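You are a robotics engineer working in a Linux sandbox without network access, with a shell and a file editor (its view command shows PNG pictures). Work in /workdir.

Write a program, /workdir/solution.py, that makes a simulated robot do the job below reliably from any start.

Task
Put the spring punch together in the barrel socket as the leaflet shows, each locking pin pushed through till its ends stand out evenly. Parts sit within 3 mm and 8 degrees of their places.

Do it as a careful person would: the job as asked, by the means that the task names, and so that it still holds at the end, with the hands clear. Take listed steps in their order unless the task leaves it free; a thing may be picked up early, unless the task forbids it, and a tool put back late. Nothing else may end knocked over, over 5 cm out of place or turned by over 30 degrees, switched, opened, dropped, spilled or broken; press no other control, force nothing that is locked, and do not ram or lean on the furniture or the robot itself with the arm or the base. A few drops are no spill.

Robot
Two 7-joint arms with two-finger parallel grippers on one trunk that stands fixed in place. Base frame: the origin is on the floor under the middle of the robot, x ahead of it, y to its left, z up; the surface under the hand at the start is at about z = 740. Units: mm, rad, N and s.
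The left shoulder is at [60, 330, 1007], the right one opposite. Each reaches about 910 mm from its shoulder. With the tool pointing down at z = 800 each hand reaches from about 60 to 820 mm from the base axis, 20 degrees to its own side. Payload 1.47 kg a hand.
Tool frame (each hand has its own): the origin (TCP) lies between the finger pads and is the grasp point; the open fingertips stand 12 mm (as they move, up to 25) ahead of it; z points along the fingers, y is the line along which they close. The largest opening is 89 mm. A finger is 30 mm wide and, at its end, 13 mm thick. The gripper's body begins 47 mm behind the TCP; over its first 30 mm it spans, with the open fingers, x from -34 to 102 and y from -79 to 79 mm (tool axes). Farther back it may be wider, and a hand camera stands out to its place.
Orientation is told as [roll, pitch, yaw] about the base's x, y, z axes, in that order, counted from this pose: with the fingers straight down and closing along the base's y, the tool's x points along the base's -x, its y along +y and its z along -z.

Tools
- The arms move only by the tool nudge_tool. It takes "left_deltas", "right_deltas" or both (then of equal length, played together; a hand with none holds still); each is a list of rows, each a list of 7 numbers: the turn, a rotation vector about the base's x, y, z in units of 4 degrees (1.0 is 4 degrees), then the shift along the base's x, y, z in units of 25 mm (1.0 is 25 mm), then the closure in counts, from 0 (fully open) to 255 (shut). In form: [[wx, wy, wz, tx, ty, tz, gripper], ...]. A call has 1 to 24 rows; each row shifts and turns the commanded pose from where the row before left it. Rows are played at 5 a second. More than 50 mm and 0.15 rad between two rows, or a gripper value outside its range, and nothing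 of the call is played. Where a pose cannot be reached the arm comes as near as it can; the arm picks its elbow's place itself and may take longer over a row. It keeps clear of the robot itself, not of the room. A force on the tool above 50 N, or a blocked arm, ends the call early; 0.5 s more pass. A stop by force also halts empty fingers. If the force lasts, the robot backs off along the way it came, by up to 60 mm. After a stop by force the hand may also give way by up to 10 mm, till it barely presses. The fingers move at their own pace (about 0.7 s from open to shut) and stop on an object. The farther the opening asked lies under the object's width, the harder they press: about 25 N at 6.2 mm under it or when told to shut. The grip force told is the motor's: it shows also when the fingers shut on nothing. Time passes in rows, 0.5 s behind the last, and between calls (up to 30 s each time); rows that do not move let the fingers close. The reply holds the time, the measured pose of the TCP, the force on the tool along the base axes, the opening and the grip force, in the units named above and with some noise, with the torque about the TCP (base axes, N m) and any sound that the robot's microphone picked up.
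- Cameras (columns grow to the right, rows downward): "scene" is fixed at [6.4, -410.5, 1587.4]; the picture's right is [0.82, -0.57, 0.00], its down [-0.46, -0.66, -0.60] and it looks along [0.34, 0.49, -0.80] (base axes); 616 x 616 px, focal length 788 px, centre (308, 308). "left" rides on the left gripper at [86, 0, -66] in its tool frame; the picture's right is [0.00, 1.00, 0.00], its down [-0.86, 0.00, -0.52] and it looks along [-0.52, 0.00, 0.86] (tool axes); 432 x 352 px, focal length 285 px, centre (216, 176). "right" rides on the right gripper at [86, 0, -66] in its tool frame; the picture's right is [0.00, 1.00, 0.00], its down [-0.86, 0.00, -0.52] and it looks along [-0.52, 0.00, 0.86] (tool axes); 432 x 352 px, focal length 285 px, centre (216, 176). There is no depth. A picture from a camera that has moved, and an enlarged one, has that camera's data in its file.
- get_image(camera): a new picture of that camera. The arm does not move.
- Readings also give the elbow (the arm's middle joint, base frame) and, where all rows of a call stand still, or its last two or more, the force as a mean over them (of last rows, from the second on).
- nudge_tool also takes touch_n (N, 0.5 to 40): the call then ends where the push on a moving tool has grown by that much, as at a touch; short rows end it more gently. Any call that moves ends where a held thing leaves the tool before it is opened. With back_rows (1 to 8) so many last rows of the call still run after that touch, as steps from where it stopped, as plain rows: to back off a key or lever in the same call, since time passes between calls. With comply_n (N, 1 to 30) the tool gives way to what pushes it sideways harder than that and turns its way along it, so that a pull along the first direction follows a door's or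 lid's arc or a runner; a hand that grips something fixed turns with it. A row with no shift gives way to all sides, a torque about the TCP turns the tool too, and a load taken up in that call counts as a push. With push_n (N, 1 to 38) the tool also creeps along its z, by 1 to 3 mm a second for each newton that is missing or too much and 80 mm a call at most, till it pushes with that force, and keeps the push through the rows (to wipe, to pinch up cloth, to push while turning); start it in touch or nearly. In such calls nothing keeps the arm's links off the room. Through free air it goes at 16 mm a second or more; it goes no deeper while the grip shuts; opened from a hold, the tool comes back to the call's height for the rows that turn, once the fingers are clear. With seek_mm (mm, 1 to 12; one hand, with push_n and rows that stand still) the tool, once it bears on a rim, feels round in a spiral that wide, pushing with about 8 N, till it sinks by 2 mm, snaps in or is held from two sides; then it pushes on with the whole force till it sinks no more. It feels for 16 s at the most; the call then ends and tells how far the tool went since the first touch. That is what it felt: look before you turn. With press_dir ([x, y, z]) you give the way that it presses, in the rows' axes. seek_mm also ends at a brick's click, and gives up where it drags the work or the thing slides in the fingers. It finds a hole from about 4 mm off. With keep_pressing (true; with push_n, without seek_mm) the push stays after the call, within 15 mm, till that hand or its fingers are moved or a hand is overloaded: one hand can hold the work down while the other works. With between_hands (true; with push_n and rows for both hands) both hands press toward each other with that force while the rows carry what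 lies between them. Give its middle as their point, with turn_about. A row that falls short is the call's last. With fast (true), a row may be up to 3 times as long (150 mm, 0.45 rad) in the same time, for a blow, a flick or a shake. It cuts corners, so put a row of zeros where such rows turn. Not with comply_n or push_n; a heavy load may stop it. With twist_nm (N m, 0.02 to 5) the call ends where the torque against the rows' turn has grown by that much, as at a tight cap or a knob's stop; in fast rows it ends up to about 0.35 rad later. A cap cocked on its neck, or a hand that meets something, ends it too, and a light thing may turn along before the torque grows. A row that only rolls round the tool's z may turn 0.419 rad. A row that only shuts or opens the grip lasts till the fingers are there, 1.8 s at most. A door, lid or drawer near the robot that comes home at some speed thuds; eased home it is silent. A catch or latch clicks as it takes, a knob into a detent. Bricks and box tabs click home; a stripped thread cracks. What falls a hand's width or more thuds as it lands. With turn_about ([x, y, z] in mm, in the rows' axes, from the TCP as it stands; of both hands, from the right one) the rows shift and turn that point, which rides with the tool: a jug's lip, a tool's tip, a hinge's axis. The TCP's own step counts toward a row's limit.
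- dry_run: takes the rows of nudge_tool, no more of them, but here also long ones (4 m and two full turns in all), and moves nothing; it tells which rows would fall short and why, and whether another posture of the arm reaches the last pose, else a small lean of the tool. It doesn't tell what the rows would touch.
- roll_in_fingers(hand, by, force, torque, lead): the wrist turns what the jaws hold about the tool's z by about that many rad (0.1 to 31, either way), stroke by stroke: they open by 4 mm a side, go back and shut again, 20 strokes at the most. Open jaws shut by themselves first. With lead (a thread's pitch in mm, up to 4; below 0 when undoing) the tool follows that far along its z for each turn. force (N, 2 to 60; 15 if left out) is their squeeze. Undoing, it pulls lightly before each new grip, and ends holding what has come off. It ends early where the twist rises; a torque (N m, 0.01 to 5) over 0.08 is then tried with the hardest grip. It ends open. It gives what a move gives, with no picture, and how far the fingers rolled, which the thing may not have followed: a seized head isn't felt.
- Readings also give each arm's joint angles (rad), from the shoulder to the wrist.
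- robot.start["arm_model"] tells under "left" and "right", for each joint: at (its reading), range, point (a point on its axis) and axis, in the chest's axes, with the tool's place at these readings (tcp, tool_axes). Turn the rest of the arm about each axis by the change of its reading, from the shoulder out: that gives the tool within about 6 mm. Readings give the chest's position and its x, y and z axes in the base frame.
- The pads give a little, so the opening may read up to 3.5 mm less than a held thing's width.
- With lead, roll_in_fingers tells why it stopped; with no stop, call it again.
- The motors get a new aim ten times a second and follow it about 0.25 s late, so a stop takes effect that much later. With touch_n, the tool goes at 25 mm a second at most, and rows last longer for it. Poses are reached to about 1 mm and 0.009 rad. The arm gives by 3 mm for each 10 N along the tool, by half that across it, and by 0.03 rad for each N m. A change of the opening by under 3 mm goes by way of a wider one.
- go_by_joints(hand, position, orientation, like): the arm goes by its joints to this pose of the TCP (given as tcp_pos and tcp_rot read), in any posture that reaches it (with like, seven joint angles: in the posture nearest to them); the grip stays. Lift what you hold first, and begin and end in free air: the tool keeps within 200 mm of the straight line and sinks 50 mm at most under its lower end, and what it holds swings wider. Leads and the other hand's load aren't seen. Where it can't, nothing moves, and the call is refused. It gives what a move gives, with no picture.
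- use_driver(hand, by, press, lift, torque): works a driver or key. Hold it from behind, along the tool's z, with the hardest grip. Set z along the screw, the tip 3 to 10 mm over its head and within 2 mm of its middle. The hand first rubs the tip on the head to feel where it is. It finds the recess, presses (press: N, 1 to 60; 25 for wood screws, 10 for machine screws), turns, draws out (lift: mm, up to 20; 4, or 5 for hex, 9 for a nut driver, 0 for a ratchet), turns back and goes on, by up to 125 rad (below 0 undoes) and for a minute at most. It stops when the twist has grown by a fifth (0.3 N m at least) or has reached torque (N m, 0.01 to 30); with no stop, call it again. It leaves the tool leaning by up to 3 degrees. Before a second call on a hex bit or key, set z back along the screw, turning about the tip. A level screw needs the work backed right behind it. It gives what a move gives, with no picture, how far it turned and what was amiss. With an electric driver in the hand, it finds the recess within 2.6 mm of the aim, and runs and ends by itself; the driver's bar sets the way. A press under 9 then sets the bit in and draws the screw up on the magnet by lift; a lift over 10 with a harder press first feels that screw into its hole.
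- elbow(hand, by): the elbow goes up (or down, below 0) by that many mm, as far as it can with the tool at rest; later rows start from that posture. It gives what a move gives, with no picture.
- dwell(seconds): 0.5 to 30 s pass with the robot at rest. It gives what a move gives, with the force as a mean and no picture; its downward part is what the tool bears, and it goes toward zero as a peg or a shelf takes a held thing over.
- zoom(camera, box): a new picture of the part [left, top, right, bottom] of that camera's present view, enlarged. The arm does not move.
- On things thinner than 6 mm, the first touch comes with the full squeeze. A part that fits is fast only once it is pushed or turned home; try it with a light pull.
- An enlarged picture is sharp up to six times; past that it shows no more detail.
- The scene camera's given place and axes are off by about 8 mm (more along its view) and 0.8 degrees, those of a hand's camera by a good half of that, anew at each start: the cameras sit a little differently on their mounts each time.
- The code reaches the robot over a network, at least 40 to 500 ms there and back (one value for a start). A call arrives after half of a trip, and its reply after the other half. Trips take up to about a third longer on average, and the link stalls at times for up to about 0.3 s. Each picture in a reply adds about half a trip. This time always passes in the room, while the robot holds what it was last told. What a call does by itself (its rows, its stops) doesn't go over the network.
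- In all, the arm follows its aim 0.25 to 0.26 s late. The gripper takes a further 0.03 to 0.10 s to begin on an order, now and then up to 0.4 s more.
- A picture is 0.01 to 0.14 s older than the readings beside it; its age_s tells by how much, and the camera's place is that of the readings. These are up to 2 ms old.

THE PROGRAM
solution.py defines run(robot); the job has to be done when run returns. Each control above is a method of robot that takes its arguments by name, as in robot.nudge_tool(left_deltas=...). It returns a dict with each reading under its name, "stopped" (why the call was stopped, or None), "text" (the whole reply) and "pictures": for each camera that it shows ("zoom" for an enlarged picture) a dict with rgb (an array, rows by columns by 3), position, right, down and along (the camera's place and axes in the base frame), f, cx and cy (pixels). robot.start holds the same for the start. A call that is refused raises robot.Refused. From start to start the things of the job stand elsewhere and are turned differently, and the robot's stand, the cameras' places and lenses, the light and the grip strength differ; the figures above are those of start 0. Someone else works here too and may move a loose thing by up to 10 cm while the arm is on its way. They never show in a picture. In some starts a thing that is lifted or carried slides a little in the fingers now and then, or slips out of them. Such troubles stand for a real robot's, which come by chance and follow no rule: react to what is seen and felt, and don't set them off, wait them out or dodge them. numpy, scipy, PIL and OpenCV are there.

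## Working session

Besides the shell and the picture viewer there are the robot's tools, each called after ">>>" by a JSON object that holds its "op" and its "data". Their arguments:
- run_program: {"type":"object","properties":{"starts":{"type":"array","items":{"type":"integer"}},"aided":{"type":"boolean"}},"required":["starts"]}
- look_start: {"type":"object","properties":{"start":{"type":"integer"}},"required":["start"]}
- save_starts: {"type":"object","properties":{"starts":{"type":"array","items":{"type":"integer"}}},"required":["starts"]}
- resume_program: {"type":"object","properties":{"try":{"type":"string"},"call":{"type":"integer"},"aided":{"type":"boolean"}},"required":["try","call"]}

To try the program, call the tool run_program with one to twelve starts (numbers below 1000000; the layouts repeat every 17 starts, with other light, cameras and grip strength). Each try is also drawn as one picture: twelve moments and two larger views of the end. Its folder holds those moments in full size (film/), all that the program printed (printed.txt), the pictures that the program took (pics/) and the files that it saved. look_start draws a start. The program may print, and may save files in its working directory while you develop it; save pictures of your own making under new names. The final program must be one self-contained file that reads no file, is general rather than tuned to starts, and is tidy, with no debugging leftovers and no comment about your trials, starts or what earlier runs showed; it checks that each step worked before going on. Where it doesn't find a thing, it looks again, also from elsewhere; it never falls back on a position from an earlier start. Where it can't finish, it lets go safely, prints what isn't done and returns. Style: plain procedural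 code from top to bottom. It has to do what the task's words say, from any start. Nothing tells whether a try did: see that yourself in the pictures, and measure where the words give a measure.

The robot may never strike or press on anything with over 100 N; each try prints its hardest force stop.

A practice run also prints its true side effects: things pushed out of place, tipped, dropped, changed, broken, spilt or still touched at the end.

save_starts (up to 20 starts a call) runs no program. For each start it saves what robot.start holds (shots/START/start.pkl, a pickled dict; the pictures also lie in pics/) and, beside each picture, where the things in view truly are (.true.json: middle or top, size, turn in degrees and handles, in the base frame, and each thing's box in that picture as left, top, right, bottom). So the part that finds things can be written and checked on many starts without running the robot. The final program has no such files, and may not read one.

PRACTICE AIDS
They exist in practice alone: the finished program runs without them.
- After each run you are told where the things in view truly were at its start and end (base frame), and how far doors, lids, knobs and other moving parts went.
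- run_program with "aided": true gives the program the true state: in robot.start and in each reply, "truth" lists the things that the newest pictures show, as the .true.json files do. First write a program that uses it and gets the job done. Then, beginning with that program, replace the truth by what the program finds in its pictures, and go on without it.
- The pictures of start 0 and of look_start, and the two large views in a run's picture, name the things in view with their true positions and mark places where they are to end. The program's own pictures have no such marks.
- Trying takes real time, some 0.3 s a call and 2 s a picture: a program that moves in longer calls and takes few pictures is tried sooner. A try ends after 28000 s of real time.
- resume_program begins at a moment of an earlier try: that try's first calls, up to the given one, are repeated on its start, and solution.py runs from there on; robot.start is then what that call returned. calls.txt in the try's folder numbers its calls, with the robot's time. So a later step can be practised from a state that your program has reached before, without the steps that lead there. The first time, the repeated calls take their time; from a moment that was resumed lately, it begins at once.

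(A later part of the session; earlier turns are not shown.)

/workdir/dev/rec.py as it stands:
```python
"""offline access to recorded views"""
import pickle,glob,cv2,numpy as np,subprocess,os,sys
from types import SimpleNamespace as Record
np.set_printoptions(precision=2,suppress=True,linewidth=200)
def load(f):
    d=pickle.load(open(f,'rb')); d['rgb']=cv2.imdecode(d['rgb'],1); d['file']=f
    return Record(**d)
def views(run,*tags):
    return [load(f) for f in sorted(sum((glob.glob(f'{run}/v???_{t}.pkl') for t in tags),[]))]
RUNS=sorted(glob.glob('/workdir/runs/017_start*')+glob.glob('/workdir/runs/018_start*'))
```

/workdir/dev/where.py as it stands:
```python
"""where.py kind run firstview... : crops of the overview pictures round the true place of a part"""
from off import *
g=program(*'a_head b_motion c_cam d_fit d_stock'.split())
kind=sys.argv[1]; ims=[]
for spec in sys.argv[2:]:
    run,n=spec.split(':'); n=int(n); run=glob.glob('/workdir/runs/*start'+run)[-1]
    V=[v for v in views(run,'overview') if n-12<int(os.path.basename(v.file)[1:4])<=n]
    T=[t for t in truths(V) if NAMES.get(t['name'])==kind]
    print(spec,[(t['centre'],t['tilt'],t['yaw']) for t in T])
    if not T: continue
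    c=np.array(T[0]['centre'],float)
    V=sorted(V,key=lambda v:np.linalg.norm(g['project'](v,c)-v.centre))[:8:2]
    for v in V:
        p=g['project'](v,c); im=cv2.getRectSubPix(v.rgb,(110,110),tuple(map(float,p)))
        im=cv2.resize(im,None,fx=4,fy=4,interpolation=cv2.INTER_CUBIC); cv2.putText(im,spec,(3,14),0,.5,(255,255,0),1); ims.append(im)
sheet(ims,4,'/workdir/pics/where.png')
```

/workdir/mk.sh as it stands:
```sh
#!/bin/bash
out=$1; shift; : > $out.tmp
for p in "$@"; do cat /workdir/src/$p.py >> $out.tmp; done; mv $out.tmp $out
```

```bash
cd /workdir; ./py - <<'E'
from rec import *
last=None
for f in sorted(glob.glob('runs/033_start223/v0[6-9]*.pkl')):
    d=pickle.load(open(f,'rb')); t=[(t['centre'],t['tilt']) for t in d['truth'] if t['name']=='outer spring']
    if t and t!=last: print(f,t); last=t
E
grep -v "stock [bcop]\|calibrate\|sag" runs/033_start233/log.txt | sed -n '18,200p' | cut -c1-170 | head -60; grep -v "stock [bcrp]\|calibrate\|sag" runs/033_start236/log.txt | grep -A22 "DROP outer" | cut -c1-170; ./py dev/where.py "outer spring" 223:107 223:119 223:134
```

```text
runs/033_start223/v060_overview.pkl [([426.0, -90.0, 759.0], 0)]
runs/033_start223/v069_lastlook.pkl [([415.0, -98.0, 762.0], 45)]
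runs/033_start223/v070_borelight.pkl [([431.0, -89.0, 752.0], 90)]
[164 t271 v36]    picked right barrel [ 0.1  0.  32.2] [  0.1   0.  -57.3] yaw -15 w 24.5
[179 t291 v37]     touch short by [ 0.4 -0.3 -2.9] [1.5, 0.6, -2.0] [316.6  -9.9 793.4]
[179 t291 v37]    lower_in True [316.9 -10.3 812.5] [316.6  -9.9 793.4]
[191 t305 v40]   in place True barrel at [316.4 -10.5 792.5] err [-0.6 -0.5  0.5] tilt 0/0 bore err -1.3 0.92 [0.0] off axis [-0.2 -0.1  0. ]
[194 t310 v41]    bore light -0.34
[194 t310 v41] == do_step return spring  cpu 99
[203 t328 v44]    examine return spring at [389. 124. 768.] err [-1.  0.  0.] tilt 0/0 0.61
[213 t344 v45]    last look left return spring at [390. 124. 768.] err [ 0. -0.  0.] tilt 0/0 0.56
[222 t356 v45]    picked left return spring [-6.5  0.  32.4] [ 30.    0.  -48.8] yaw 75 w 9.3
[223 t358 v45]    DROP return spring [341.5  33.9 933.3]
[224 t361 v45] SETBACK dropped on purpose: return spring | play < travel < go_before < fit_upright < do_step
[227 t366 v45] == do_step return spring again cpu 103
[231 t371 v46]    bore light -0.43
[231 t371 v46]   in place False return spring at [316.7 -10.4 778. ] err [ -43.3  -82.4 -132. ] tilt 0/0 0.61 [0.61] off axis [0. 0. 0.]
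[274 t418 v58]    stock return spring NONE None
[274 t418 v58]   stock done False 12 ['robot', 'behind', 'socket', 'unseen', 'leaflet', 'rest', 'stand'] cpu 154
[316 t494 v70]    stock return spring at [445.5 150.1 752.4] err [  85.5   78.1 -157.6] tilt 88/0 yaw err -90.6 0.10
[316 t494 v70]   stock done True 24 ['robot', 'behind', 'socket', 'unseen', 'leaflet', 'rest', 'stand'] cpu 243
[325 t537 v73]    examine FAILED return spring at [445.5 150.1 752.4] err [  85.5   78.1 -157.6] tilt 88/0 yaw err -90.6 [0.01] 0.56
[325 t537 v73] SETBACK the return spring is not where it seemed to be | examine < take < fit_upright < do_step
[328 t544 v73] == do_step return spring again cpu 244
[332 t549 v74]    bore light -0.37
[332 t549 v74]   in place False return spring at [316.7 -10.4 778. ] err [ -43.3  -82.4 -132. ] tilt 0/0 0.01 [0.01] off axis [0. 0. 0.]
[374 t596 v86]    stock return spring at [430.2 123.  754.7] err [  70.2   51.  -155.3] tilt 88/0 yaw err -90.0 0.09
[374 t596 v86]   stock done True 12 ['robot', 'behind', 'socket', 'unseen', 'leaflet', 'rest', 'stand'] cpu 302
[383 t641 v89]    examine FAILED return spring at [430.2 123.  754.7] err [  70.2   51.  -155.3] tilt 88/0 yaw err -90.0 [0.07] 0.56
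[383 t641 v89] SETBACK the return spring is not where it seemed to be | examine < take < fit_upright < do_step
[386 t650 v89] == do_step return spring again cpu 304
[390 t656 v90]    bore light -0.32
[390 t656 v90]   in place False return spring at [316.7 -10.4 778. ] err [ -43.3  -82.4 -132. ] tilt 0/0 0.07 [0.07] off axis [0. 0. 0.]
[432 t700 v102]    stock return spring at [438.5 205.7 753.3] err [  78.5  133.7 -156.7] tilt 84/0 yaw err -0.0 0.10
[432 t700 v102]   stock done True 12 ['robot', 'behind', 'socket', 'unseen', 'leaflet', 'rest', 'stand'] cpu 357
[443 t748 v105]    examine return spring at [434.5 207.4 754.5] err [  74.5  135.4 -155.5] tilt 89/0 yaw err 0.7 0.13
[443 t748 v105]    examine return spring at [434.5 207.4 754.5] err [  74.5  135.4 -155.5] tilt 89/0 yaw err 0.7 0.13
[453 t770 v106]    last look left return spring at [434.7 208.3 754.5] err [  74.7  136.3 -155.5] tilt 89/0 yaw err 1.1 0.23
[460 t778 v106]     touch short by [ 0.1 -0.4 -1.7] [-0.3, -0.8, 0.6] None
[460 t778 v106] SETBACK the fingers came down on something at the return spring | pick_up < move_aside < take < fit_upright < do_step
[464 t790 v106] == do_step return spring again cpu 364
[468 t794 v107]    bore light -0.39
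[468 t794 v107]   in place False return spring at [316.7 -10.4 778. ] err [ -43.3  -82.4 -132. ] tilt 0/0 0.13 [0.13] off axis [0. 0. 0.]
[511 t842 v119]    stock return spring NONE None
[511 t842 v119]   stock done False 12 ['robot', 'behind', 'socket', 'unseen', 'leaflet', 'rest', 'stand'] cpu 407
[553 t919 v131]    stock return spring at [310.   44.6 753. ] err [ -50.   -27.4 -157. ] tilt 90/0 yaw err -149.4 0.08
[553 t919 v131]   stock done True 24 ['robot', 'behind', 'socket', 'unseen', 'leaflet', 'rest', 'stand'] cpu 488
[562 t963 v134]    examine FAILED return spring at [310.   44.6 753. ] err [ -50.   -27.4 -157. ] tilt 90/0 yaw err -149.4 [0.1] 0.23
[562 t963 v134] SETBACK the return spring is not where it seemed to be | examine < take < fit_upright < do_step
[565 t969 v134] == do_step return spring again cpu 489
[569 t975 v135]    bore light -0.43
[569 t975 v135]   in place False return spring at [316.7 -10.4 778. ] err [ -43.3  -82.4 -132. ] tilt 0/0 0.1 [0.1] off axis [0. 0. 0.]
[611 t1021 v147]    stock return spring NONE None
[611 t1021 v147]   stock done False 12 ['robot', 'behind', 'socket', 'unseen', 'leaflet', 'rest', 'stand'] cpu 541
[653 t1096 v159]    stock return spring at [291.1 -10.3 759.9] err [ -68.9  -82.3 -150.1] tilt 89/0 yaw err -59.4 0.08
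[653 t1096 v159]   stock done True 24 ['robot', 'behind', 'socket', 'unseen', 'leaflet', 'rest', 'stand'] cpu 633
[662 t1139 v162]    examine FAILED return spring at [291.1 -10.3 759.9] err [ -68.9  -82.3 -150.1] tilt 89/0 yaw err -59.4 [0.05] 0.23
[662 t1139 v162] SETBACK the return spring is not where it seemed to be | examine < take < fit_upright < do_step
[665 t1146 v162] == do_step return spring again cpu 634
[669 t1152 v163]    bore light -0.33
[669 t1152 v163]   in place False return spring at [316.7 -10.4 778. ] err [ -43.3  -82.4 -132. ] tilt 0/0 0.05 [0.05] off axis [0. 0. 0.]
[711 t1200 v175]    stock return spring NONE None
[711 t1200 v175]   stock done False 12 ['robot', 'behind', 'socket', 'unseen', 'leaflet', 'rest', 'stand'] cpu 697
[743 t1209 v154]    DROP outer spring [ 416.7 -110.8  859.7]
[744 t1211 v154] SETBACK dropped on purpose: outer spring | play < travel < go_before < fit_upright < do_step
[747 t1217 v154] == do_step outer spring again cpu 459
[758 t1232 v157]   in place False outer spring at [ 317.4 -110.6  854. ] err [-183.6   47.4  102. ] tilt 0/90 0.0 [0.0] off axis [0. 0. 0.]
[800 t1281 v169]    stock outer spring at [ 501.5 -158.1  752. ] err [ 0.5 -0.1  0. ] tilt 90/90 yaw err -179.7 0.34
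[800 t1281 v169]   stock done True 12 ['robot', 'behind', 'socket', 'unseen', 'leaflet', 'rest', 'stand'] cpu 487
[809 t1319 v172]    examine outer spring at [ 501.6 -158.   752. ] err [ 0.6 -0.   0. ] tilt 90/90 yaw err 178.7 0.5
[825 t1356 v172]    shoved outer spring at [ 501.1 -186.6  752.8] err [-4.9  7.4  0.8] tilt 90/90 yaw err 174.7
[835 t1373 v175]    examine outer spring at [ 506.2 -195.   752. ] err [ 0.2 -1.   0. ] tilt 90/90 yaw err 178.4 0.47
[854 t1420 v175]    shoved outer spring at [ 508.3 -224.5  752.2] err [0.3 7.5 0.2] tilt 90/90 yaw err -178.6
[866 t1439 v178]    examine outer spring at [ 508.2 -231.   752. ] err [0.2 1.  0. ] tilt 90/90 yaw err -178.4 0.41
[882 t1477 v178]    shoved outer spring at [ 511.6 -260.3  753.1] err [1.6 5.7 1.1] tilt 90/90 yaw err 179.6
[894 t1502 v181]    examine outer spring at [ 510.5 -265.5  752. ] err [0.5 0.5 0. ] tilt 90/90 yaw err 179.8 0.49
[912 t1542 v181]    shoved outer spring at [ 512.3 -295.1  751.5] err [ 0.3  5.9 -0.5] tilt 90/90 yaw err 179.8
[924 t1564 v184]    examine outer spring at [ 513.2 -301.4  752. ] err [ 1.2 -0.4  0. ] tilt 90/90 yaw err 179.9 0.47
[924 t1564 v184] SETBACK no way to take the outer spring | shove < move_aside < take < fit_upright < do_step
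[928 t1587 v184] == do_step outer spring again cpu 549
[938 t1601 v187]   in place False outer spring at [ 317.4 -110.6  854. ] err [-194.6  190.4  102. ] tilt 0/90 0.02 [0.02] off axis [0. 0. 0.]
[981 t1652 v199]    stock outer spring at [ 511.4 -301.6  752. ] err [-0.6 -0.6  0. ] tilt 90/90 yaw err -179.1 0.38
[981 t1652 v199]   stock done True 12 ['robot', 'behind', 'socket', 'unseen', 'leaflet', 'rest', 'stand'] cpu 578
[990 t1690 v202]    examine outer spring at [ 512.8 -302.1  752. ] err [ 0.8 -1.1  0. ] tilt 90/90 yaw err 179.5 0.33
[990 t1690 v202] SETBACK no way to take the outer spring | shove < move_aside < take < fit_upright < do_step
[993 t1708 v202] == do_step outer spring again cpu 591
223:107 [([431.0, -89.0, 752.0], 90, -62.0)]
223:119 [([431.0, -89.0, 752.0], 90, -62.0)]
223:134 [([431.0, -89.0, 752.0], 90, -62.0)]
```

View /workdir/pics/where.png

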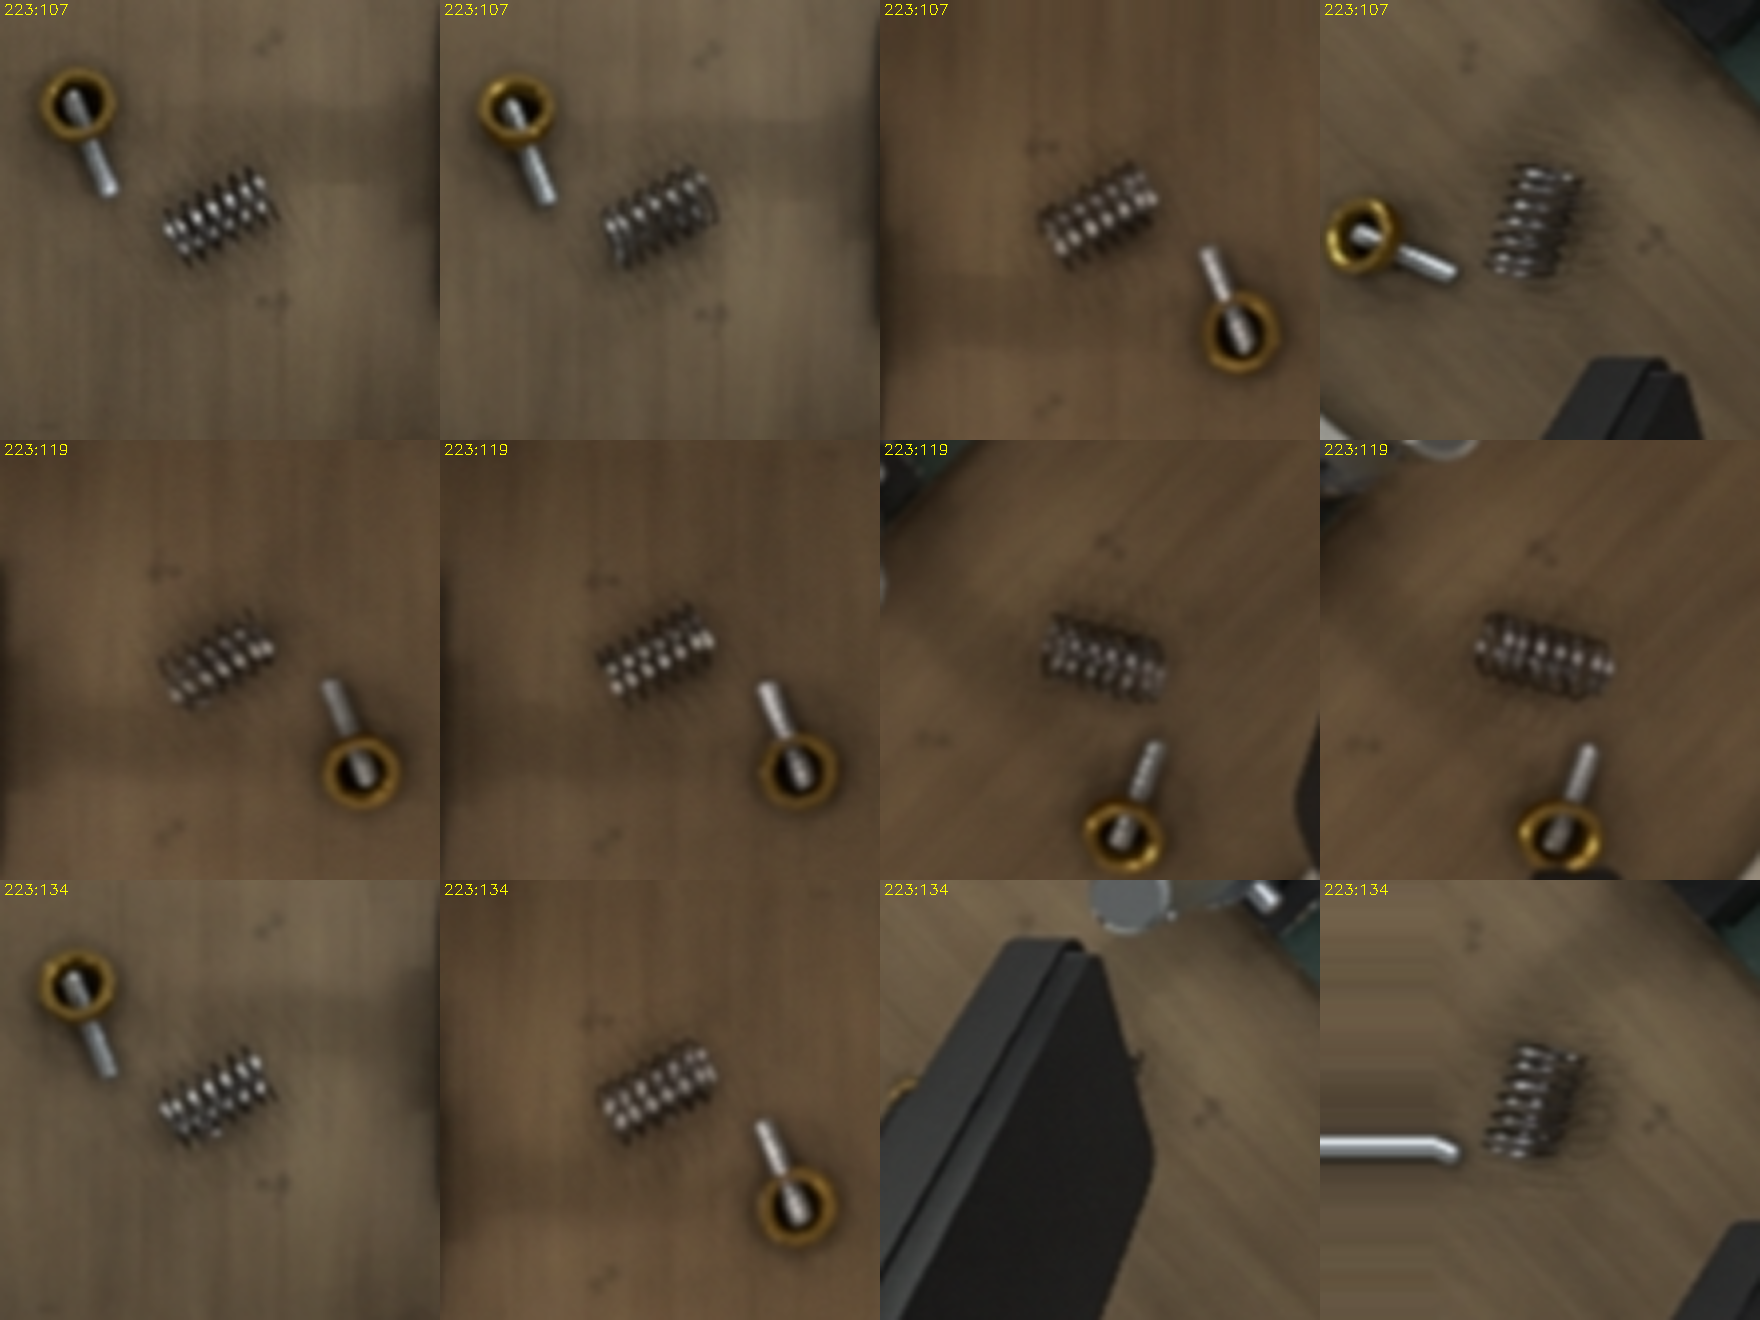

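```bash
cd /workdir && ls && wc -l src/*.py && cat build.sh && cat src/z_dev.py
```

```text
__pycache__
both.sh
build.sh
dev
mk.sh
pics
py
runs
shots
solution.py
src
start0
   132 src/a_head.py
   401 src/b_motion.py
    78 src/c_cam.py
    52 src/c_cam_old.py
   267 src/d_fit.py
   313 src/d_stock.py
   383 src/e_act.py
   454 src/e_act_old.py
   255 src/f_fit.py
    88 src/g_run.py
    14 src/t_kin.py
    11 src/x_exp.py
    15 src/x_res.py
   163 src/z_dev.py
   213 src/z_truth.py
   213 src/z_truth_old.py
  3052 total
cd /workdir; ./mk.sh solution.py a_head b_motion c_cam d_fit d_stock e_act f_fit g_run $1


# ================================================================ DEV: records and comparisons with the truth
import pickle, time, traceback, sys
np.set_printoptions(precision=1, suppress=True, linewidth=200)
NAMES = {"drilled barrel": "barrel", "return spring": "return spring", "pointed plunger": "plunger",
         "locking pin": "pin", "outer spring": "outer spring", "brass collar": "collar"}
DEV = Record(seen=0, ms=0, n=0, truth=[], calls=0, log=None, scores=[], t0=time.process_time())
_G = globals()


def log(*a):
    if DEV.log is None: DEV.log = open("log.txt", "w")
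    print("[%d t%.0f v%d]" % (DEV.calls, cell.reading["time_s"], DEV.n), *a, file=DEV.log, flush=True)


class Spy:
    def __init__(self, robot):
        self.r, self.start, self.Refused = robot, robot.start, robot.Refused
    def __getattr__(self, name):
        def call(**kw):
            r = getattr(self.r, name)(**kw)
            DEV.calls += 1
            if r.get("truth") is not None: DEV.truth = r["truth"]
            if r.get("stopped") and "as much as was asked" not in r["stopped"]: log("   STOP", r["stopped"][:110])
            if "left_joint angles" in r:
                if not hasattr(DEV, "j"): DEV.j = open("joints.txt", "w")
                f = sys._getframe(1); names = []
                while f and len(names) < 9: names.append(f.f_code.co_name); f = f.f_back
                print(DEV.calls, name, "<".join(names), *[v for h in HANDS for v in (*r[h + "_joint angles"], *r[h + "_elbow"])], file=DEV.j, flush=True)
            for l in r["text"].split("\n"):
                if any(w in l.lower() for w in ("sound", "heard", "thud", "click", "short", "lean")): log("   NOTE", l[:200])
            return r
        return call


def versus(part):
    c = [t for t in DEV.truth if NAMES.get(t["name"]) == part.kind]
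    if not c: return "%s at %s (no truth)" % (part.kind, part.middle)
    t = min(c, key=lambda t: np.linalg.norm(part.middle - t["centre"]))
    s = "%s at %s err %s tilt %.0f/%s" % (part.kind, part.middle, part.middle - t["centre"], np.degrees(np.arccos(min(1, abs(part.axis[2])))), t["tilt"])
    if part.bore is not None: s += " bore err %.1f" % np.degrees(wrap(azimuth(part.bore) - np.radians(t["yaw"]), np.pi))
    if part.kind == "pin": s += " yaw err %.1f" % np.degrees(wrap(azimuth(part.axis) - np.radians(t["yaw"]), np.pi))
    elif not stands(part): s += " yaw err %.1f" % np.degrees(wrap(azimuth(part.axis) - np.radians(t["yaw"] - 90)))
    return s


def after(name):
    def deco(f):
        inner = _G[name]
        def outer(*a, **k):
            try:
                r = inner(*a, **k)
            except Setback as e:
                if name in ("examine", "last_look"): log("  ", name, "FAILED", versus(a[-1]), DEV.scores[-1:], getattr(DEV, "ms", 0))
                raise
            f(r, *a, **k)
            return r
        _G[name] = outer
    return deco


@after("take_view")
def _(view, hand, target, width):
    DEV.n += 1
    f = sys._getframe(); names = []
    while f: names.append(f.f_code.co_name); f = f.f_back
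    tag = next((n for n in names if n in ("overview", "examine", "last_look", "seeming_sag", "bore_light", "find_pin", "is_in_place", "get_bearings")), "view")
    d = {k: v for k, v in vars(view).items() if k not in ("tones", "hidden")}
    d["rgb"] = cv2.imencode(".png", view.rgb, [cv2.IMWRITE_PNG_COMPRESSION, 1])[1]
    d.update(tag=tag, truth=DEV.truth, held=cell.held[hand] and dict(vars(cell.held[hand])), call=DEV.calls, target=target,
             socket=getattr(cell, "socket", None), line=getattr(cell, "line", None), corner=cell.corner, mount=dict(cell.mount),
             fitted=[dict(vars(p)) for p in cell.fitted], loose=[dict(vars(p)) for p in cell.loose])
    pickle.dump(d, open("v%03d_%s.pkl" % (DEV.n, tag.replace("_", "")), "wb"))
    if tag == "overview":
        DEV.all = getattr(DEV, "all", {}); DEV.all.update({(t["name"], tuple(t["centre"])): t for t in DEV.truth})


@after("support")
def _(r, *a, **k): DEV.scores = DEV.scores[-3:] + [round(float(r), 2)]
@after("mean_strength")
def _(r, *a, **k): DEV.ms = round(float(r), 2)
@after("seen")
def _(r, *a, **k): DEV.seen = round(float(r), 2)
@after("find_part")
def _(r, views, kind):
    DEV.truth = list(DEV.all.values())
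    log("   stock", kind + " NONE" if r is None else versus(r), r and "%.2f" % seen(r, views))
@after("take_stock")
def _(r, views): log("  stock done", r, len(views), list(cell.fixtures), "cpu %.0f" % (time.process_time() - DEV.t0))
@after("survey")
def _(r): DEV.all = {}
@after("get_bearings")
def _(r): DEV.all = {}; dump()
@after("calibrate")
def _(r, views, give, reaches): log("  calibrate", len(views), "%.2f" % r, cell.socket, "%.2f" % np.degrees(cell.line), *[(m * [1, 1, 1, 1e3, 1e3, 1e3]) for m in cell.mount.values()])
@after("examine")
def _(r, part): log("   examine", versus(part), DEV.seen)
@after("last_look")
def _(r, hand, part): log("   last look", hand, versus(part), DEV.ms)
@after("seeming_sag")
def _(r, hand): log("   sag", r, versus(in_room(hand)))
@after("pick_up")
def _(r, grip, goals): log("   picked", grip.hand, grip.part.kind, cell.held[grip.hand].middle, cell.held[grip.hand].axis * 57.3, "yaw %.0f" % np.degrees(yaw_and_tilt(pose_now(grip.hand)[1])[0]), "w", grip_width(grip.hand))
@after("set_down")
def _(r, hand, place, axes): log("   set down", cell.loose[-1].kind, cell.loose[-1].middle)
@after("creep")
def _(r, hand, place, *a, **k):
    if r: log("    touch", "short by", place - pose_now(hand)[0], cell.reading[hand + "_force"], cell.held[hand] and in_room(hand).middle)
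@after("lower_in")
def _(r, hand, axes, mouth): log("   lower_in", r, mouth, in_room(hand).middle)
@after("bore_light")
def _(r): log("   bore light %.2f" % r)
@after("is_in_place")
def _(r, part): log("  in place", r, versus(part), DEV.seen, DEV.scores[-1:], "off axis", part.middle - on_axis(level_of(part)))
@after("shove")
def _(r, part): log("   shoved", versus(part))
@after("twist")
def _(r, part, angle): log("   twisted %.0f" % np.degrees(angle))


def dump():
    pickle.dump({k: v for k, v in vars(cell).items() if k not in ("robot", "reading", "inland")}, open("cell_%03d.pkl" % DEV.calls, "wb"))


_persist = persist
def persist(task, *arguments):
    def wrapped(*a):
        log("==", task.__name__, *[STEPS[n][0] for n in a], "again" * bool(cell.attempt), "cpu %.0f" % (time.process_time() - DEV.t0))
        dump()
        try:
            return task(*a)
        except Exception as e:
            log("SETBACK" if isinstance(e, Setback) else "ERROR " + traceback.format_exc(), e, "|", " < ".join(f.name for f in traceback.extract_tb(e.__traceback__)[::-1] if f.name not in ("outer", "wrapped")))
            dump()
            raise
    return _persist(wrapped, *arguments)


DROPS = {"barrel": .4, "return spring": .8, "plunger": .6, "pin": .25, "outer spring": .7, "collar": .5}
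_play, _dropped = play, set()
def play(hand, poses, **options):
    """practice only: let parts fall on the way to the socket"""
    held = cell.held[hand]
    if DROPS and held is not None and sys._getframe(1).f_code.co_name == "travel" and len(poses) > 2 and sys._getframe(3).f_code.co_name.startswith("fit_") and len(cell.fitted) not in _dropped:
        _dropped.add(len(cell.fitted))
        rng = np.random.default_rng(int(cell.reading["time_s"] * 10))
        if rng.random() < DROPS[held.kind]:
            k = int(rng.uniform(0.0, 0.65) * len(poses)) + 1
            rows, (place, axes) = [], cell.aim[hand]
            for i, (p, A) in enumerate(poses[:k + 1]):
                rows.append([*(turn_vector(A @ axes.T) / np.radians(4)), *((p - place) / 25), 255 if i < k - 1 else (88.9 - 2 * SIZE[held.kind][0] - 8) / 0.35]); place, axes = p, A
            for f in range(0, len(rows), 24): cell.reading = cell.robot.nudge_tool(**{hand + "_deltas": np.array(rows[f:f + 24]).tolist()})
            log("   DROP", held.kind, in_room(hand).middle)
            rest(1.5); cell.aim[hand] = pose_now(hand); cell.held[hand] = None; cell.closure[hand] = rows[-1][6]
            raise Setback("dropped on purpose: " + held.kind)
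    return _play(hand, poses, **options)


_run = run
def run(robot):
    _run(Spy(robot))
    log("end", "cpu %.0f" % (time.process_time() - DEV.t0))
```

```bash
cd /workdir && cat src/a_head.py src/b_motion.py
```

```text
"""Assemble the spring punch in the barrel socket, in the order of the leaflet.

Units are mm, rad and N; places are in the base frame unless a name says otherwise.
"""
from itertools import product
from types import SimpleNamespace as Record

import cv2
import numpy as np
from scipy import ndimage

HANDS = ("left", "right")
SIDE = {"left": 1, "right": -1}
OTHER = {"left": "right", "right": "left"}
X, Y, Z = np.eye(3)
DOWN = np.diag([-1.0, 1.0, -1.0])
SHUT = 255
WIDE_OPEN = 89
FREE_AIR = 1085.0

# The hand camera as it is meant to sit: its place and its right, down and along, in tool axes.
CAMERA_PLACE = np.array([86.0, 0.0, -66.0])
CAMERA_AXES = np.array([[0, 1, 0], [-0.8558, 0, -0.5173], [-0.5173, 0, 0.8558]])
CAMERA_LEAN = np.arctan2(0.5173, 0.8558)

# The leaflet's steps: each part, and the height of its middle over the bench once it is fitted.
STEPS = (("barrel", 52.5), ("return spring", 38), ("plunger", 88), ("pin", 82),
         ("outer spring", 114), ("collar", 137), ("pin", 145.5))
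SEATED = dict(STEPS)

# Radius and length of each part; a part's axis points to the end that is on top once it is fitted.
SIZE = {"barrel": (12.5, 85), "return spring": (5, 48), "plunger": (9, 140), "pin": (3, 40),
        "outer spring": (12, 38), "collar": (13, 8)}
CHAMFER = {"barrel": 0.8, "return spring": 1.0, "plunger": 1.7, "pin": 0.6, "outer spring": 1.5, "collar": 0.5}
SHADE = {"barrel": "steel", "return spring": "coil", "plunger": "steel", "pin": "steel", "outer spring": "coil",
         "collar": "brass"}
DRILLED = ("barrel", "plunger")
HOLE_DEPTH = {"barrel": 13.0, "plunger": 12.5}
GROOVE_DEPTH = 30
BARREL_INSIDE = 9.4
POINT_LENGTH = 44

# Length, width and height of the socket's plate and block, the pin rest, the stand and the leaning leaflet.
PLATE, BLOCK, REST, LEAFLET = (116, 60, 8), (50, 46, 22), (84, 64, 8), (420, 134, 265)
STAND, STAND_STEP, STAND_BLOCK = (176, 64, 16), (120, 64, 16), (56, 64, 50)
GROUNDS = (0, PLATE[2], STAND[2], PLATE[2] + BLOCK[2], STAND_BLOCK[2])
IN_STAND = {"plunger": 6, "return spring": 4}

# All that is known of the robot and of what is on the bench.
cell = Record()


class Setback(Exception):
    """A step did not go as planned and may be tried again."""


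class NoWay(Setback):
    """A hand cannot get to a pose."""


# ---------------------------------------------------------------- geometry

def unit(vector):
    return vector / (np.linalg.norm(vector, axis=-1, keepdims=True) + 1e-12)


def turn(vector):
    """Rotation matrix of a rotation vector."""
    return cv2.Rodrigues(np.asarray(vector, float))[0]


def turn_vector(rotation):
    return cv2.Rodrigues(rotation)[0].ravel()


def swing(start, goal):
    """Rotation vector of the shortest turn from one direction to another."""
    normal = np.cross(start, goal)
    return unit(normal) * np.arctan2(np.linalg.norm(normal), start @ goal)


def heading(angle):
    return np.array([np.cos(angle), np.sin(angle), 0.0])


def azimuth(direction):
    return np.arctan2(direction[1], direction[0])


def wrap(angle, period=2 * np.pi):
    return (angle + period / 2) % period - period / 2


def axes_along(axis):
    """A rotation whose third column is the given direction."""
    across = unit(np.cross(Z if abs(axis[2]) < 0.9 else X, axis))
    return np.column_stack([across, np.cross(axis, across), axis])


def tool_axes(yaw, pitch=0.0, roll=0.0):
    """The tool pointing down, pitched about its closing line, rolled about its x and then yawed."""
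    return turn(yaw * Z) @ turn(roll * X) @ turn(pitch * Y) @ DOWN


def yaw_and_tilt(axes):
    tilt = swing(-Z, axes[:, 2])
    flat = turn(-tilt) @ axes @ DOWN
    return np.arctan2(flat[1, 0], flat[0, 0]), tilt


def new_part(kind, middle, axis=Z, bore=None):
    """A part with its pose; bore is the direction of its cross hole, where that is known."""
    return Record(kind=kind, middle=middle, axis=axis, bore=bore, examined=False)


def moved(part, rotation, shift):
    return new_part(part.kind, rotation @ part.middle + shift, rotation @ part.axis,
                    None if part.bore is None else rotation @ part.bore)


def top_of(part):
    return part.middle + part.axis * SIZE[part.kind][1] / 2


def stands(part):
    return abs(part.axis[2]) > 0.7


def is_tall(part):
    return part.kind in DRILLED and stands(part)


# ---------------------------------------------------------------- the arms

def arm_chain(hand, joints):
    """Points on the joints, their axes, the TCP and the tool's axes at these joint angles."""
    model = cell.model[hand]
    rotation, shift = np.eye(3), cell.chest
    points, axes = [], []
    for point, axis, angle in zip(model["point"], model["axis"], joints - model["at"]):
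        points.append(rotation @ point + shift)
        axes.append(rotation @ axis)
        rotation = rotation @ turn(axis * angle)
        shift = points[-1] - rotation @ point
    return np.array(points), np.array(axes), rotation @ model["tcp"] + shift, rotation @ model["tool_axes"].T


def shoulder(hand):
    return cell.chest + cell.model[hand]["point"][0]


def joints_now(hand):
    return np.array(cell.reading[hand + "_joint angles"])


def pose_now(hand):
    """The TCP and tool axes, from the joint readings: these are finer than the pose readings."""
    return arm_chain(hand, joints_now(hand))[2:]


def solve_arm(hand, place, axes, joints):
    """Joint angles near the given ones that reach the pose, or None."""
    for _ in range(40):
        points, joint_axes, tcp, tool = arm_chain(hand, joints)
        error = np.concatenate([(place - tcp) / 300, turn_vector(axes @ tool.T)])
        size = np.linalg.norm(error)
        if size < 0.002:
            return joints
        jacobian = np.hstack([np.cross(joint_axes, tcp - points) / 300, joint_axes]).T
        joints = joints + jacobian.T @ np.linalg.solve(jacobian @ jacobian.T + 0.002 * np.eye(6),
                                                       error * min(1, 0.4 / size))
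    return None


def within_limits(hand, joints, margin):
    """Whether the joints keep this margin from their stops, and the wrist from being stretched straight."""
    low, high = cell.model[hand]["range"].T
    return joints is not None and all((joints > low + margin) & (joints < high - margin)) and joints[5] > 3 * margin


def posture_for(hand, place, axes):
    """An elbow-up posture that reaches the pose with room to spare, or None."""
    bearing = -SIDE[hand] * azimuth(place - 250 * axes[:, 2] - shoulder(hand))
    yaw, tilt = yaw_and_tilt(axes)
    joints = np.array([bearing, -0.3, 0, 2.1, 0, 1.3, SIDE[hand] * yaw + bearing - np.pi])
    joints = solve_arm(hand, place, axes, joints)
    if joints is None:
        return None
    joints[6] = wrap(joints[6])
    return joints if within_limits(hand, joints, 0.08) and joints[3] > 0.8 else None


# ---------------------------------------------------------------- clearance

def box(middle, axes, size):
    return Record(middle=np.asarray(middle, float), axes=axes, half=np.array(size) / 2, round=False)


def rod(start, end, radius):
    length = np.linalg.norm(end - start)
    return Record(middle=(start + end) / 2, axes=axes_along(unit(end - start)),
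                  half=np.array([radius, radius, length / 2]), round=True)


def distance_to(solid, points):
    local = np.abs((points - solid.middle) @ solid.axes)
    if solid.round:
        beyond = np.column_stack([np.hypot(local[:, 0], local[:, 1]), local[:, 2]]) - solid.half[1:]
    else:
        beyond = local - solid.half
    return np.linalg.norm(np.maximum(beyond, 0), axis=1) + np.minimum(beyond.max(axis=1), 0)


def box_skin(x, y, z, spacing):
    """Points on the faces of a box given by its three ranges."""
    lines = [np.linspace(*span, int(np.ceil(abs(span[1] - span[0]) / spacing)) + 1) for span in (x, y, z)]
    grid = np.stack(np.meshgrid(*lines, indexing="ij"), axis=-1)
    outside = np.ones(grid.shape[:3], bool)
    outside[1:-1, 1:-1, 1:-1] = False
    return grid[outside]


HAND_BODY = np.vstack([box_skin(*spans, 10) for spans in [
    ((-28, 28), (-50, 50), (-65, -39)), ((-34, 34), (-53, 53), (-110, -65)),
    ((-40, 40), (-53, 53), (-200, -110)), ((-8, 8), (-86, 86), (-86, -41)),
    ((70, 105), (-14, 14), (-100, -62)), ((35, 80), (-5, 5), (-128, -92)),
    ((-58, -32), (-18, 18), (-120, -79))]])


def fingertip_reach(opening):
    """How far the fingertips stand ahead of the TCP: the fingers swing on links 55 mm long."""
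    return np.sqrt(55 ** 2 - (opening / 2 - 9) ** 2) - 30


def finger_points(opening):
    tip, inner = fingertip_reach(opening), opening / 2
    finger = np.vstack([box_skin((-16, 16), (inner, inner + 6.5), (tip - 9, tip), 4),
                        box_skin((-16, 16), (inner, inner + 13.5), (tip - 40, tip - 9), 6),
                        box_skin((-15, 15), (inner + 2, inner + 29), (-40, tip - 42), 9)])
    return np.vstack([finger, finger * [1, -1, 1]])


FINGER_SWEEP = np.vstack([finger_points(opening) for opening in (0, 30, 60, WIDE_OPEN)])


def part_solids(part):
    radius, length = SIZE[part.kind]
    foot, top = part.middle - part.axis * length / 2, part.middle + part.axis * length / 2
    if part.kind != "plunger":
        return [rod(foot, top, radius)]
    shoulder = foot + part.axis * POINT_LENGTH
    return [rod(shoulder, top, radius), rod(foot, shoulder, 3)]


def part_points(part):
    ring = np.array([heading(angle) for angle in np.arange(8) * np.pi / 4])
    return np.vstack([solid.middle + (ring * solid.half[0] + level * Z) @ solid.axes.T
                      for solid in part_solids(part)
                      for level in np.linspace(-1, 1, int(solid.half[2] / 5) + 2) * solid.half[2]])


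def arm_spine(hand, joints):
    """Points along the forearm and the wrist; these links are 55 mm thick around them."""
    points, axes, tcp, tool = arm_chain(hand, joints)
    forearm = np.linspace(points[3], points[4], 9)
    return np.vstack([forearm, np.linspace(points[4], tcp - 215 * tool[:, 2], 3)])


def arm_solids(hand):
    points, _, tcp, tool = arm_chain(hand, joints_now(hand))
    return [rod(points[3], points[4], 65), rod(points[4], tcp - 215 * tool[:, 2], 65),
            box(tcp + tool @ [23, 0, -150], tool, (164, 172, 222)), box(tcp - 7 * tool[:, 2], tool, (34, 130, 66))]


def obstacles(without=()):
    """All solids on the bench, other than the given parts."""
    solids = [solid for group in cell.fixtures.values() for solid in group]
    return solids + [solid for part in cell.loose + cell.fitted if not any(part is skip for skip in without)
                     for solid in part_solids(part)]


def gap(points, solids):
    """The least distance from these points to the solids; far ones count as 60 mm."""
    low, high = points.min(axis=0) - 60, points.max(axis=0) + 60
    least = 60.0
    for solid in solids:
        extent = np.abs(solid.axes) @ solid.half
        if np.all(solid.middle + extent > low) and np.all(solid.middle - extent < high):
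            least = min(least, distance_to(solid, points).min())
    return least


def clearance(hand, place, axes, joints, tool_points, solids):
    """The least distance of the arm, the hand and the given points in tool axes from solids and bench."""
    points = place + np.vstack([HAND_BODY, tool_points]) @ axes.T
    spine = arm_spine(hand, joints)
    links = min(min(distance_to(solid, spine).min() for solid in solids), spine[:, 2].min() - cell.bench) - 65
    other_arm = np.linalg.norm((spine - shoulder(OTHER[hand]))[:, :2], axis=1).min() - 215
    return min(gap(points, solids), points[:, 2].min() - cell.bench, links, other_arm)


def carried_points(hand):
    """The fingers as they stand and what they hold, in tool axes."""
    fingers = finger_points(min(grip_width(hand), WIDE_OPEN))
    return fingers if cell.held[hand] is None else np.vstack([fingers, part_points(cell.held[hand])])


# ---------------------------------------------------------------- moving

def poses_between(start, goal, spin, pace):
    """Poses from start to goal, at most pace mm apart, that yaw by spin on the way."""
    yaw, tilt = yaw_and_tilt(start[1])
    lean = yaw_and_tilt(goal[1])[1] - tilt
    count = max(np.linalg.norm(goal[0] - start[0]) / pace, np.hypot(spin, np.linalg.norm(lean)) / 0.13)
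    count = max(1, int(np.ceil(count)))
    return [(start[0] + share * (goal[0] - start[0]), turn(tilt + share * lean) @ tool_axes(yaw + share * spin))
            for share in np.arange(1, count + 1) / count]


def shortest_spin(start_axes, goal_axes):
    return wrap(yaw_and_tilt(goal_axes)[0] - yaw_and_tilt(start_axes)[0])


def grip_width(hand):
    return cell.reading[hand + "_grip_width"]


def has_grip(hand, kind):
    """Whether the fingers stand as far apart as a part of this kind is thick."""
    return -3.5 < grip_width(hand) - 2 * SIZE[kind][0] < 2.5


def rest(seconds=0.5):
    """Let the arms come to rest, and read them anew."""
    cell.reading = cell.robot.dwell(seconds=seconds)


def play(hand, poses, **options):
    """Lead the commanded pose through these poses. True if a touch that was asked for ended it."""
    rows, (place, axes) = [], cell.aim[hand]
    for next_place, next_axes in poses:
        rows.append([*(turn_vector(next_axes @ axes.T) / np.radians(4)), *((next_place - place) / 25),
                     cell.closure[hand]])
        place, axes = next_place, next_axes
    for first in range(0, len(rows), 24):
        chunk = np.array(rows[first:first + 24]).tolist()
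        cell.reading = cell.robot.nudge_tool(**{hand + "_deltas": chunk}, **options)
        reason = cell.reading["stopped"]
        if cell.held[hand] is not None and not has_grip(hand, cell.held[hand].kind):
            reason = "the %s slipped out of the fingers" % cell.held[hand].kind
        if reason:
            cell.aim[hand] = pose_now(hand)
            if "as much as was asked" in reason:
                return True
            raise Setback(reason)
    cell.aim[hand] = (place, axes)
    return False


def slide(hand, place, axes=None, pace=30.0, **options):
    """Go straight to a pose. True if a touch ended the move."""
    axes = cell.aim[hand][1] if axes is None else axes
    spin = shortest_spin(cell.aim[hand][1], axes)
    return play(hand, poses_between(cell.aim[hand], (place, axes), spin, pace), **options)


def settle(hand, place, axes, tolerance=0.8, tries=5):
    """Go to a nearby pose and take out what the joints' play leaves of the error."""
    for _ in range(tries):
        rest()
        tcp, tool = pose_now(hand)
        if np.linalg.norm(place - tcp) < tolerance and np.linalg.norm(turn_vector(axes @ tool.T)) < 0.01:
            return
        cell.aim[hand] = (tcp, tool)
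        slide(hand, place, axes, pace=15.0)


def creep(hand, place, axes, way, stride, pace, force=3.0):
    """Go the last stretch to a pose in strides, each making good the error of the last. True at a touch.

    A touch counts only at a slow pace; after one at a faster pace the stride is tried on slowly."""
    count = int(np.ceil(np.linalg.norm(way) / stride))
    for left in range(count - 1, -1, -1):
        cell.aim[hand] = pose_now(hand)
        if all(slide(hand, place - way * left / count, axes, speed, touch_n=force)
               for speed in [pace] + [1.5] * (pace > 1.5)):
            return True
    return False


def set_opening(hand, opening):
    """Open the fingers so wide, or with 0 shut them."""
    closure = SHUT if opening == 0 else float(np.clip((88.9 - opening) / 0.35, 0, SHUT))
    if closure != cell.closure[hand]:
        cell.closure[hand] = closure
        play(hand, [cell.aim[hand]] * 2)


def make_fist(hand):
    """Shut the empty fingers, to push with them."""
    set_opening(hand, 0)
    if grip_width(hand) > 2:
        raise Setback("the fingers have shut on something")


def route_is_clear(hand, poses, margin):
    """Whether the arm can follow these poses and keep the margin, or as much of it as the two ends allow."""
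    postures = [joints_now(hand)]
    for place, axes in poses:
        postures.append(solve_arm(hand, place, axes, postures[-1]))
        if not within_limits(hand, postures[-1], 0.02):
            return False
    points, solids = carried_points(hand), obstacles() + arm_solids(OTHER[hand])
    ends = cell.aim[hand], poses[-1]
    rooms = [clearance(hand, *end, joints, points, solids) for end, joints in zip(ends, (postures[0], postures[-1]))]

    def needed(place):
        return min(margin, *(room - 1 + np.linalg.norm((place - end[0])[:2]) / 10 for room, end in zip(rooms, ends)))
    return rooms[1] > 1 and all(clearance(hand, place, axes, joints, points, solids) >= needed(place)
                                for (place, axes), joints in zip(poses, postures[1:]))


def at_level(place, level):
    return np.array([*place[:2], level])


def find_route(hand, place, axes, margin):
    """The lowest clear way to a pose: straight, or up, across and down, if need be by a detour.

    A held part that has to climb is carried low till it is near the goal."""
    start, goal, laden = cell.aim[hand], (place, axes), cell.held[hand] is not None
    pace = 30.0 if laden else 45.0
    spin = shortest_spin(start[1], axes)
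    wanted = posture_for(hand, place, axes)
    if wanted is not None:
        spin += 2 * np.pi * np.round((SIDE[hand] * (wanted[6] - joints_now(hand)[6]) - spin) / (2 * np.pi))
    poses = poses_between(start, goal, spin, pace)
    across = at_level(place - start[0], 0)
    ways = [(place - 100 * unit(across), level, 0) for level in np.arange(start[0][2], place[2] - 20, 25)
            if laden and np.linalg.norm(across) > 130]
    if not ways and route_is_clear(hand, poses, margin + 4):
        return poses
    ways += [(place, max(start[0][2], place[2]) + lift, detour)
             for detour in (0, 90, -70) for lift in (0, 25, 50, 80, 120, 170, 230)]
    outward = unit(at_level(start[0] + across / 2 - shoulder(hand), 0))
    halfway, first_spin = poses[(len(poses) - 1) // 2][1], spin * ((len(poses) + 1) // 2) / len(poses)
    for near, level, detour in ways:
        up, over = at_level(start[0], level), at_level(near, level)
        midway = (up + over) / 2 + detour * outward
        corners = [start, (up, start[1]), (midway, halfway), (over, axes), (near, axes), goal]
        poses = []
        for leg, leg_spin in enumerate((0, first_spin, spin - first_spin, 0, 0)):
            if leg in (1, 2) or np.linalg.norm(corners[leg + 1][0] - corners[leg][0]) > 1:
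                poses += poses[-1:] * (leg != 2) + poses_between(*corners[leg:leg + 2], leg_spin, pace)
        if route_is_clear(hand, poses, margin):
            return poses
    return None


def hop(hand, place, yaw):
    """Swing the hand, high over everything, to an upright pose in the elbow-up posture."""
    posture = posture_for(hand, place, tool_axes(yaw))
    if posture is not None:
        cell.reading = cell.robot.go_by_joints(hand=hand, position=place.tolist(), orientation=[0, 0, wrap(yaw)],
                                               like=posture.tolist())
        cell.aim[hand] = pose_now(hand)


def high_over(hand, place):
    """A point at the height of free air, toward this place but at an easy distance from the shoulder."""
    outward = (np.maximum(place, [260, -np.inf, 0]) - shoulder(hand)) * [1, 1, 0]
    return shoulder(hand) * [1, 1, 0] + unit(outward) * np.clip(np.linalg.norm(outward), 340, 520) + FREE_AIR * Z


def rise(hand):
    """Take the empty hand up into free air; straight up, if no way is known to be clear."""
    place, axes = cell.aim[hand]
    poses = find_route(hand, high_over(hand, place - 250 * axes[:, 2]), tool_axes(yaw_and_tilt(axes)[0]), 4)
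    if poses is None:
        slide(hand, np.array([*place[:2], FREE_AIR]), touch_n=15)
    else:
        play(hand, poses)


def travel(hand, place, axes, margin=8.0, afresh=False):
    """Take the hand to a pose by a clear way; afresh, or if there is none, an empty one starts from free air."""
    cell.retreat[hand] = None
    poses = None if afresh or is_parked(hand) else find_route(hand, place, axes, margin)
    if poses is None and cell.held[hand] is None:
        if is_parked(hand):
            park(OTHER[hand])
        else:
            rise(hand)
        hop(hand, high_over(hand, place - 250 * axes[:, 2]), yaw_and_tilt(axes)[0])
        poses = find_route(hand, place, axes, margin)
    if poses is None:
        raise NoWay("no clear way for the %s hand" % hand)
    play(hand, poses)
    if np.linalg.norm(pose_now(hand)[0] - place) > 12:
        cell.aim[hand] = pose_now(hand)
        raise NoWay("the %s hand fell short" % hand)


def room_at(hand, place, axes, solids):
    """The clearance of arm and hand, without the fingers, at a pose; below 0 where it is out of reach."""
    joints = posture_for(hand, place, axes) if (place - 250 * axes[:, 2])[0] > 70 else None
    return -1.0 if joints is None else clearance(hand, place, axes, joints, np.zeros((0, 3)), solids)


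def strain(hand, place, axes):
    """How awkward a pose is for this hand; with the wrist close to the shoulder, the elbow would swing far back."""
    wrist, yaw = place - 250 * axes[:, 2] - shoulder(hand), yaw_and_tilt(axes)[0]
    reach, winding = np.hypot(*wrist[:2]), wrap(SIDE[hand] * (yaw - azimuth(wrist)) - np.pi)
    return (((reach - 400) / 200) ** 2 + max(0, 300 - reach, 150 - wrist[0]) / 30 + max(0, abs(winding) - 2.3) * 3
            + 0.3 * abs(wrap(yaw - yaw_and_tilt(cell.aim[hand][1])[0])))


def parking_place(hand):
    return np.array([340.0, SIDE[hand] * 560.0, FREE_AIR])


def is_parked(hand):
    return np.linalg.norm(pose_now(hand)[0] - parking_place(hand)) < 15


def park(hand):
    """Take the empty hand up and out of the way, to its own side."""
    cell.retreat[hand] = None
    if not is_parked(hand):
        rise(hand)
        hop(hand, parking_place(hand), SIDE[hand] * 1.6)
```

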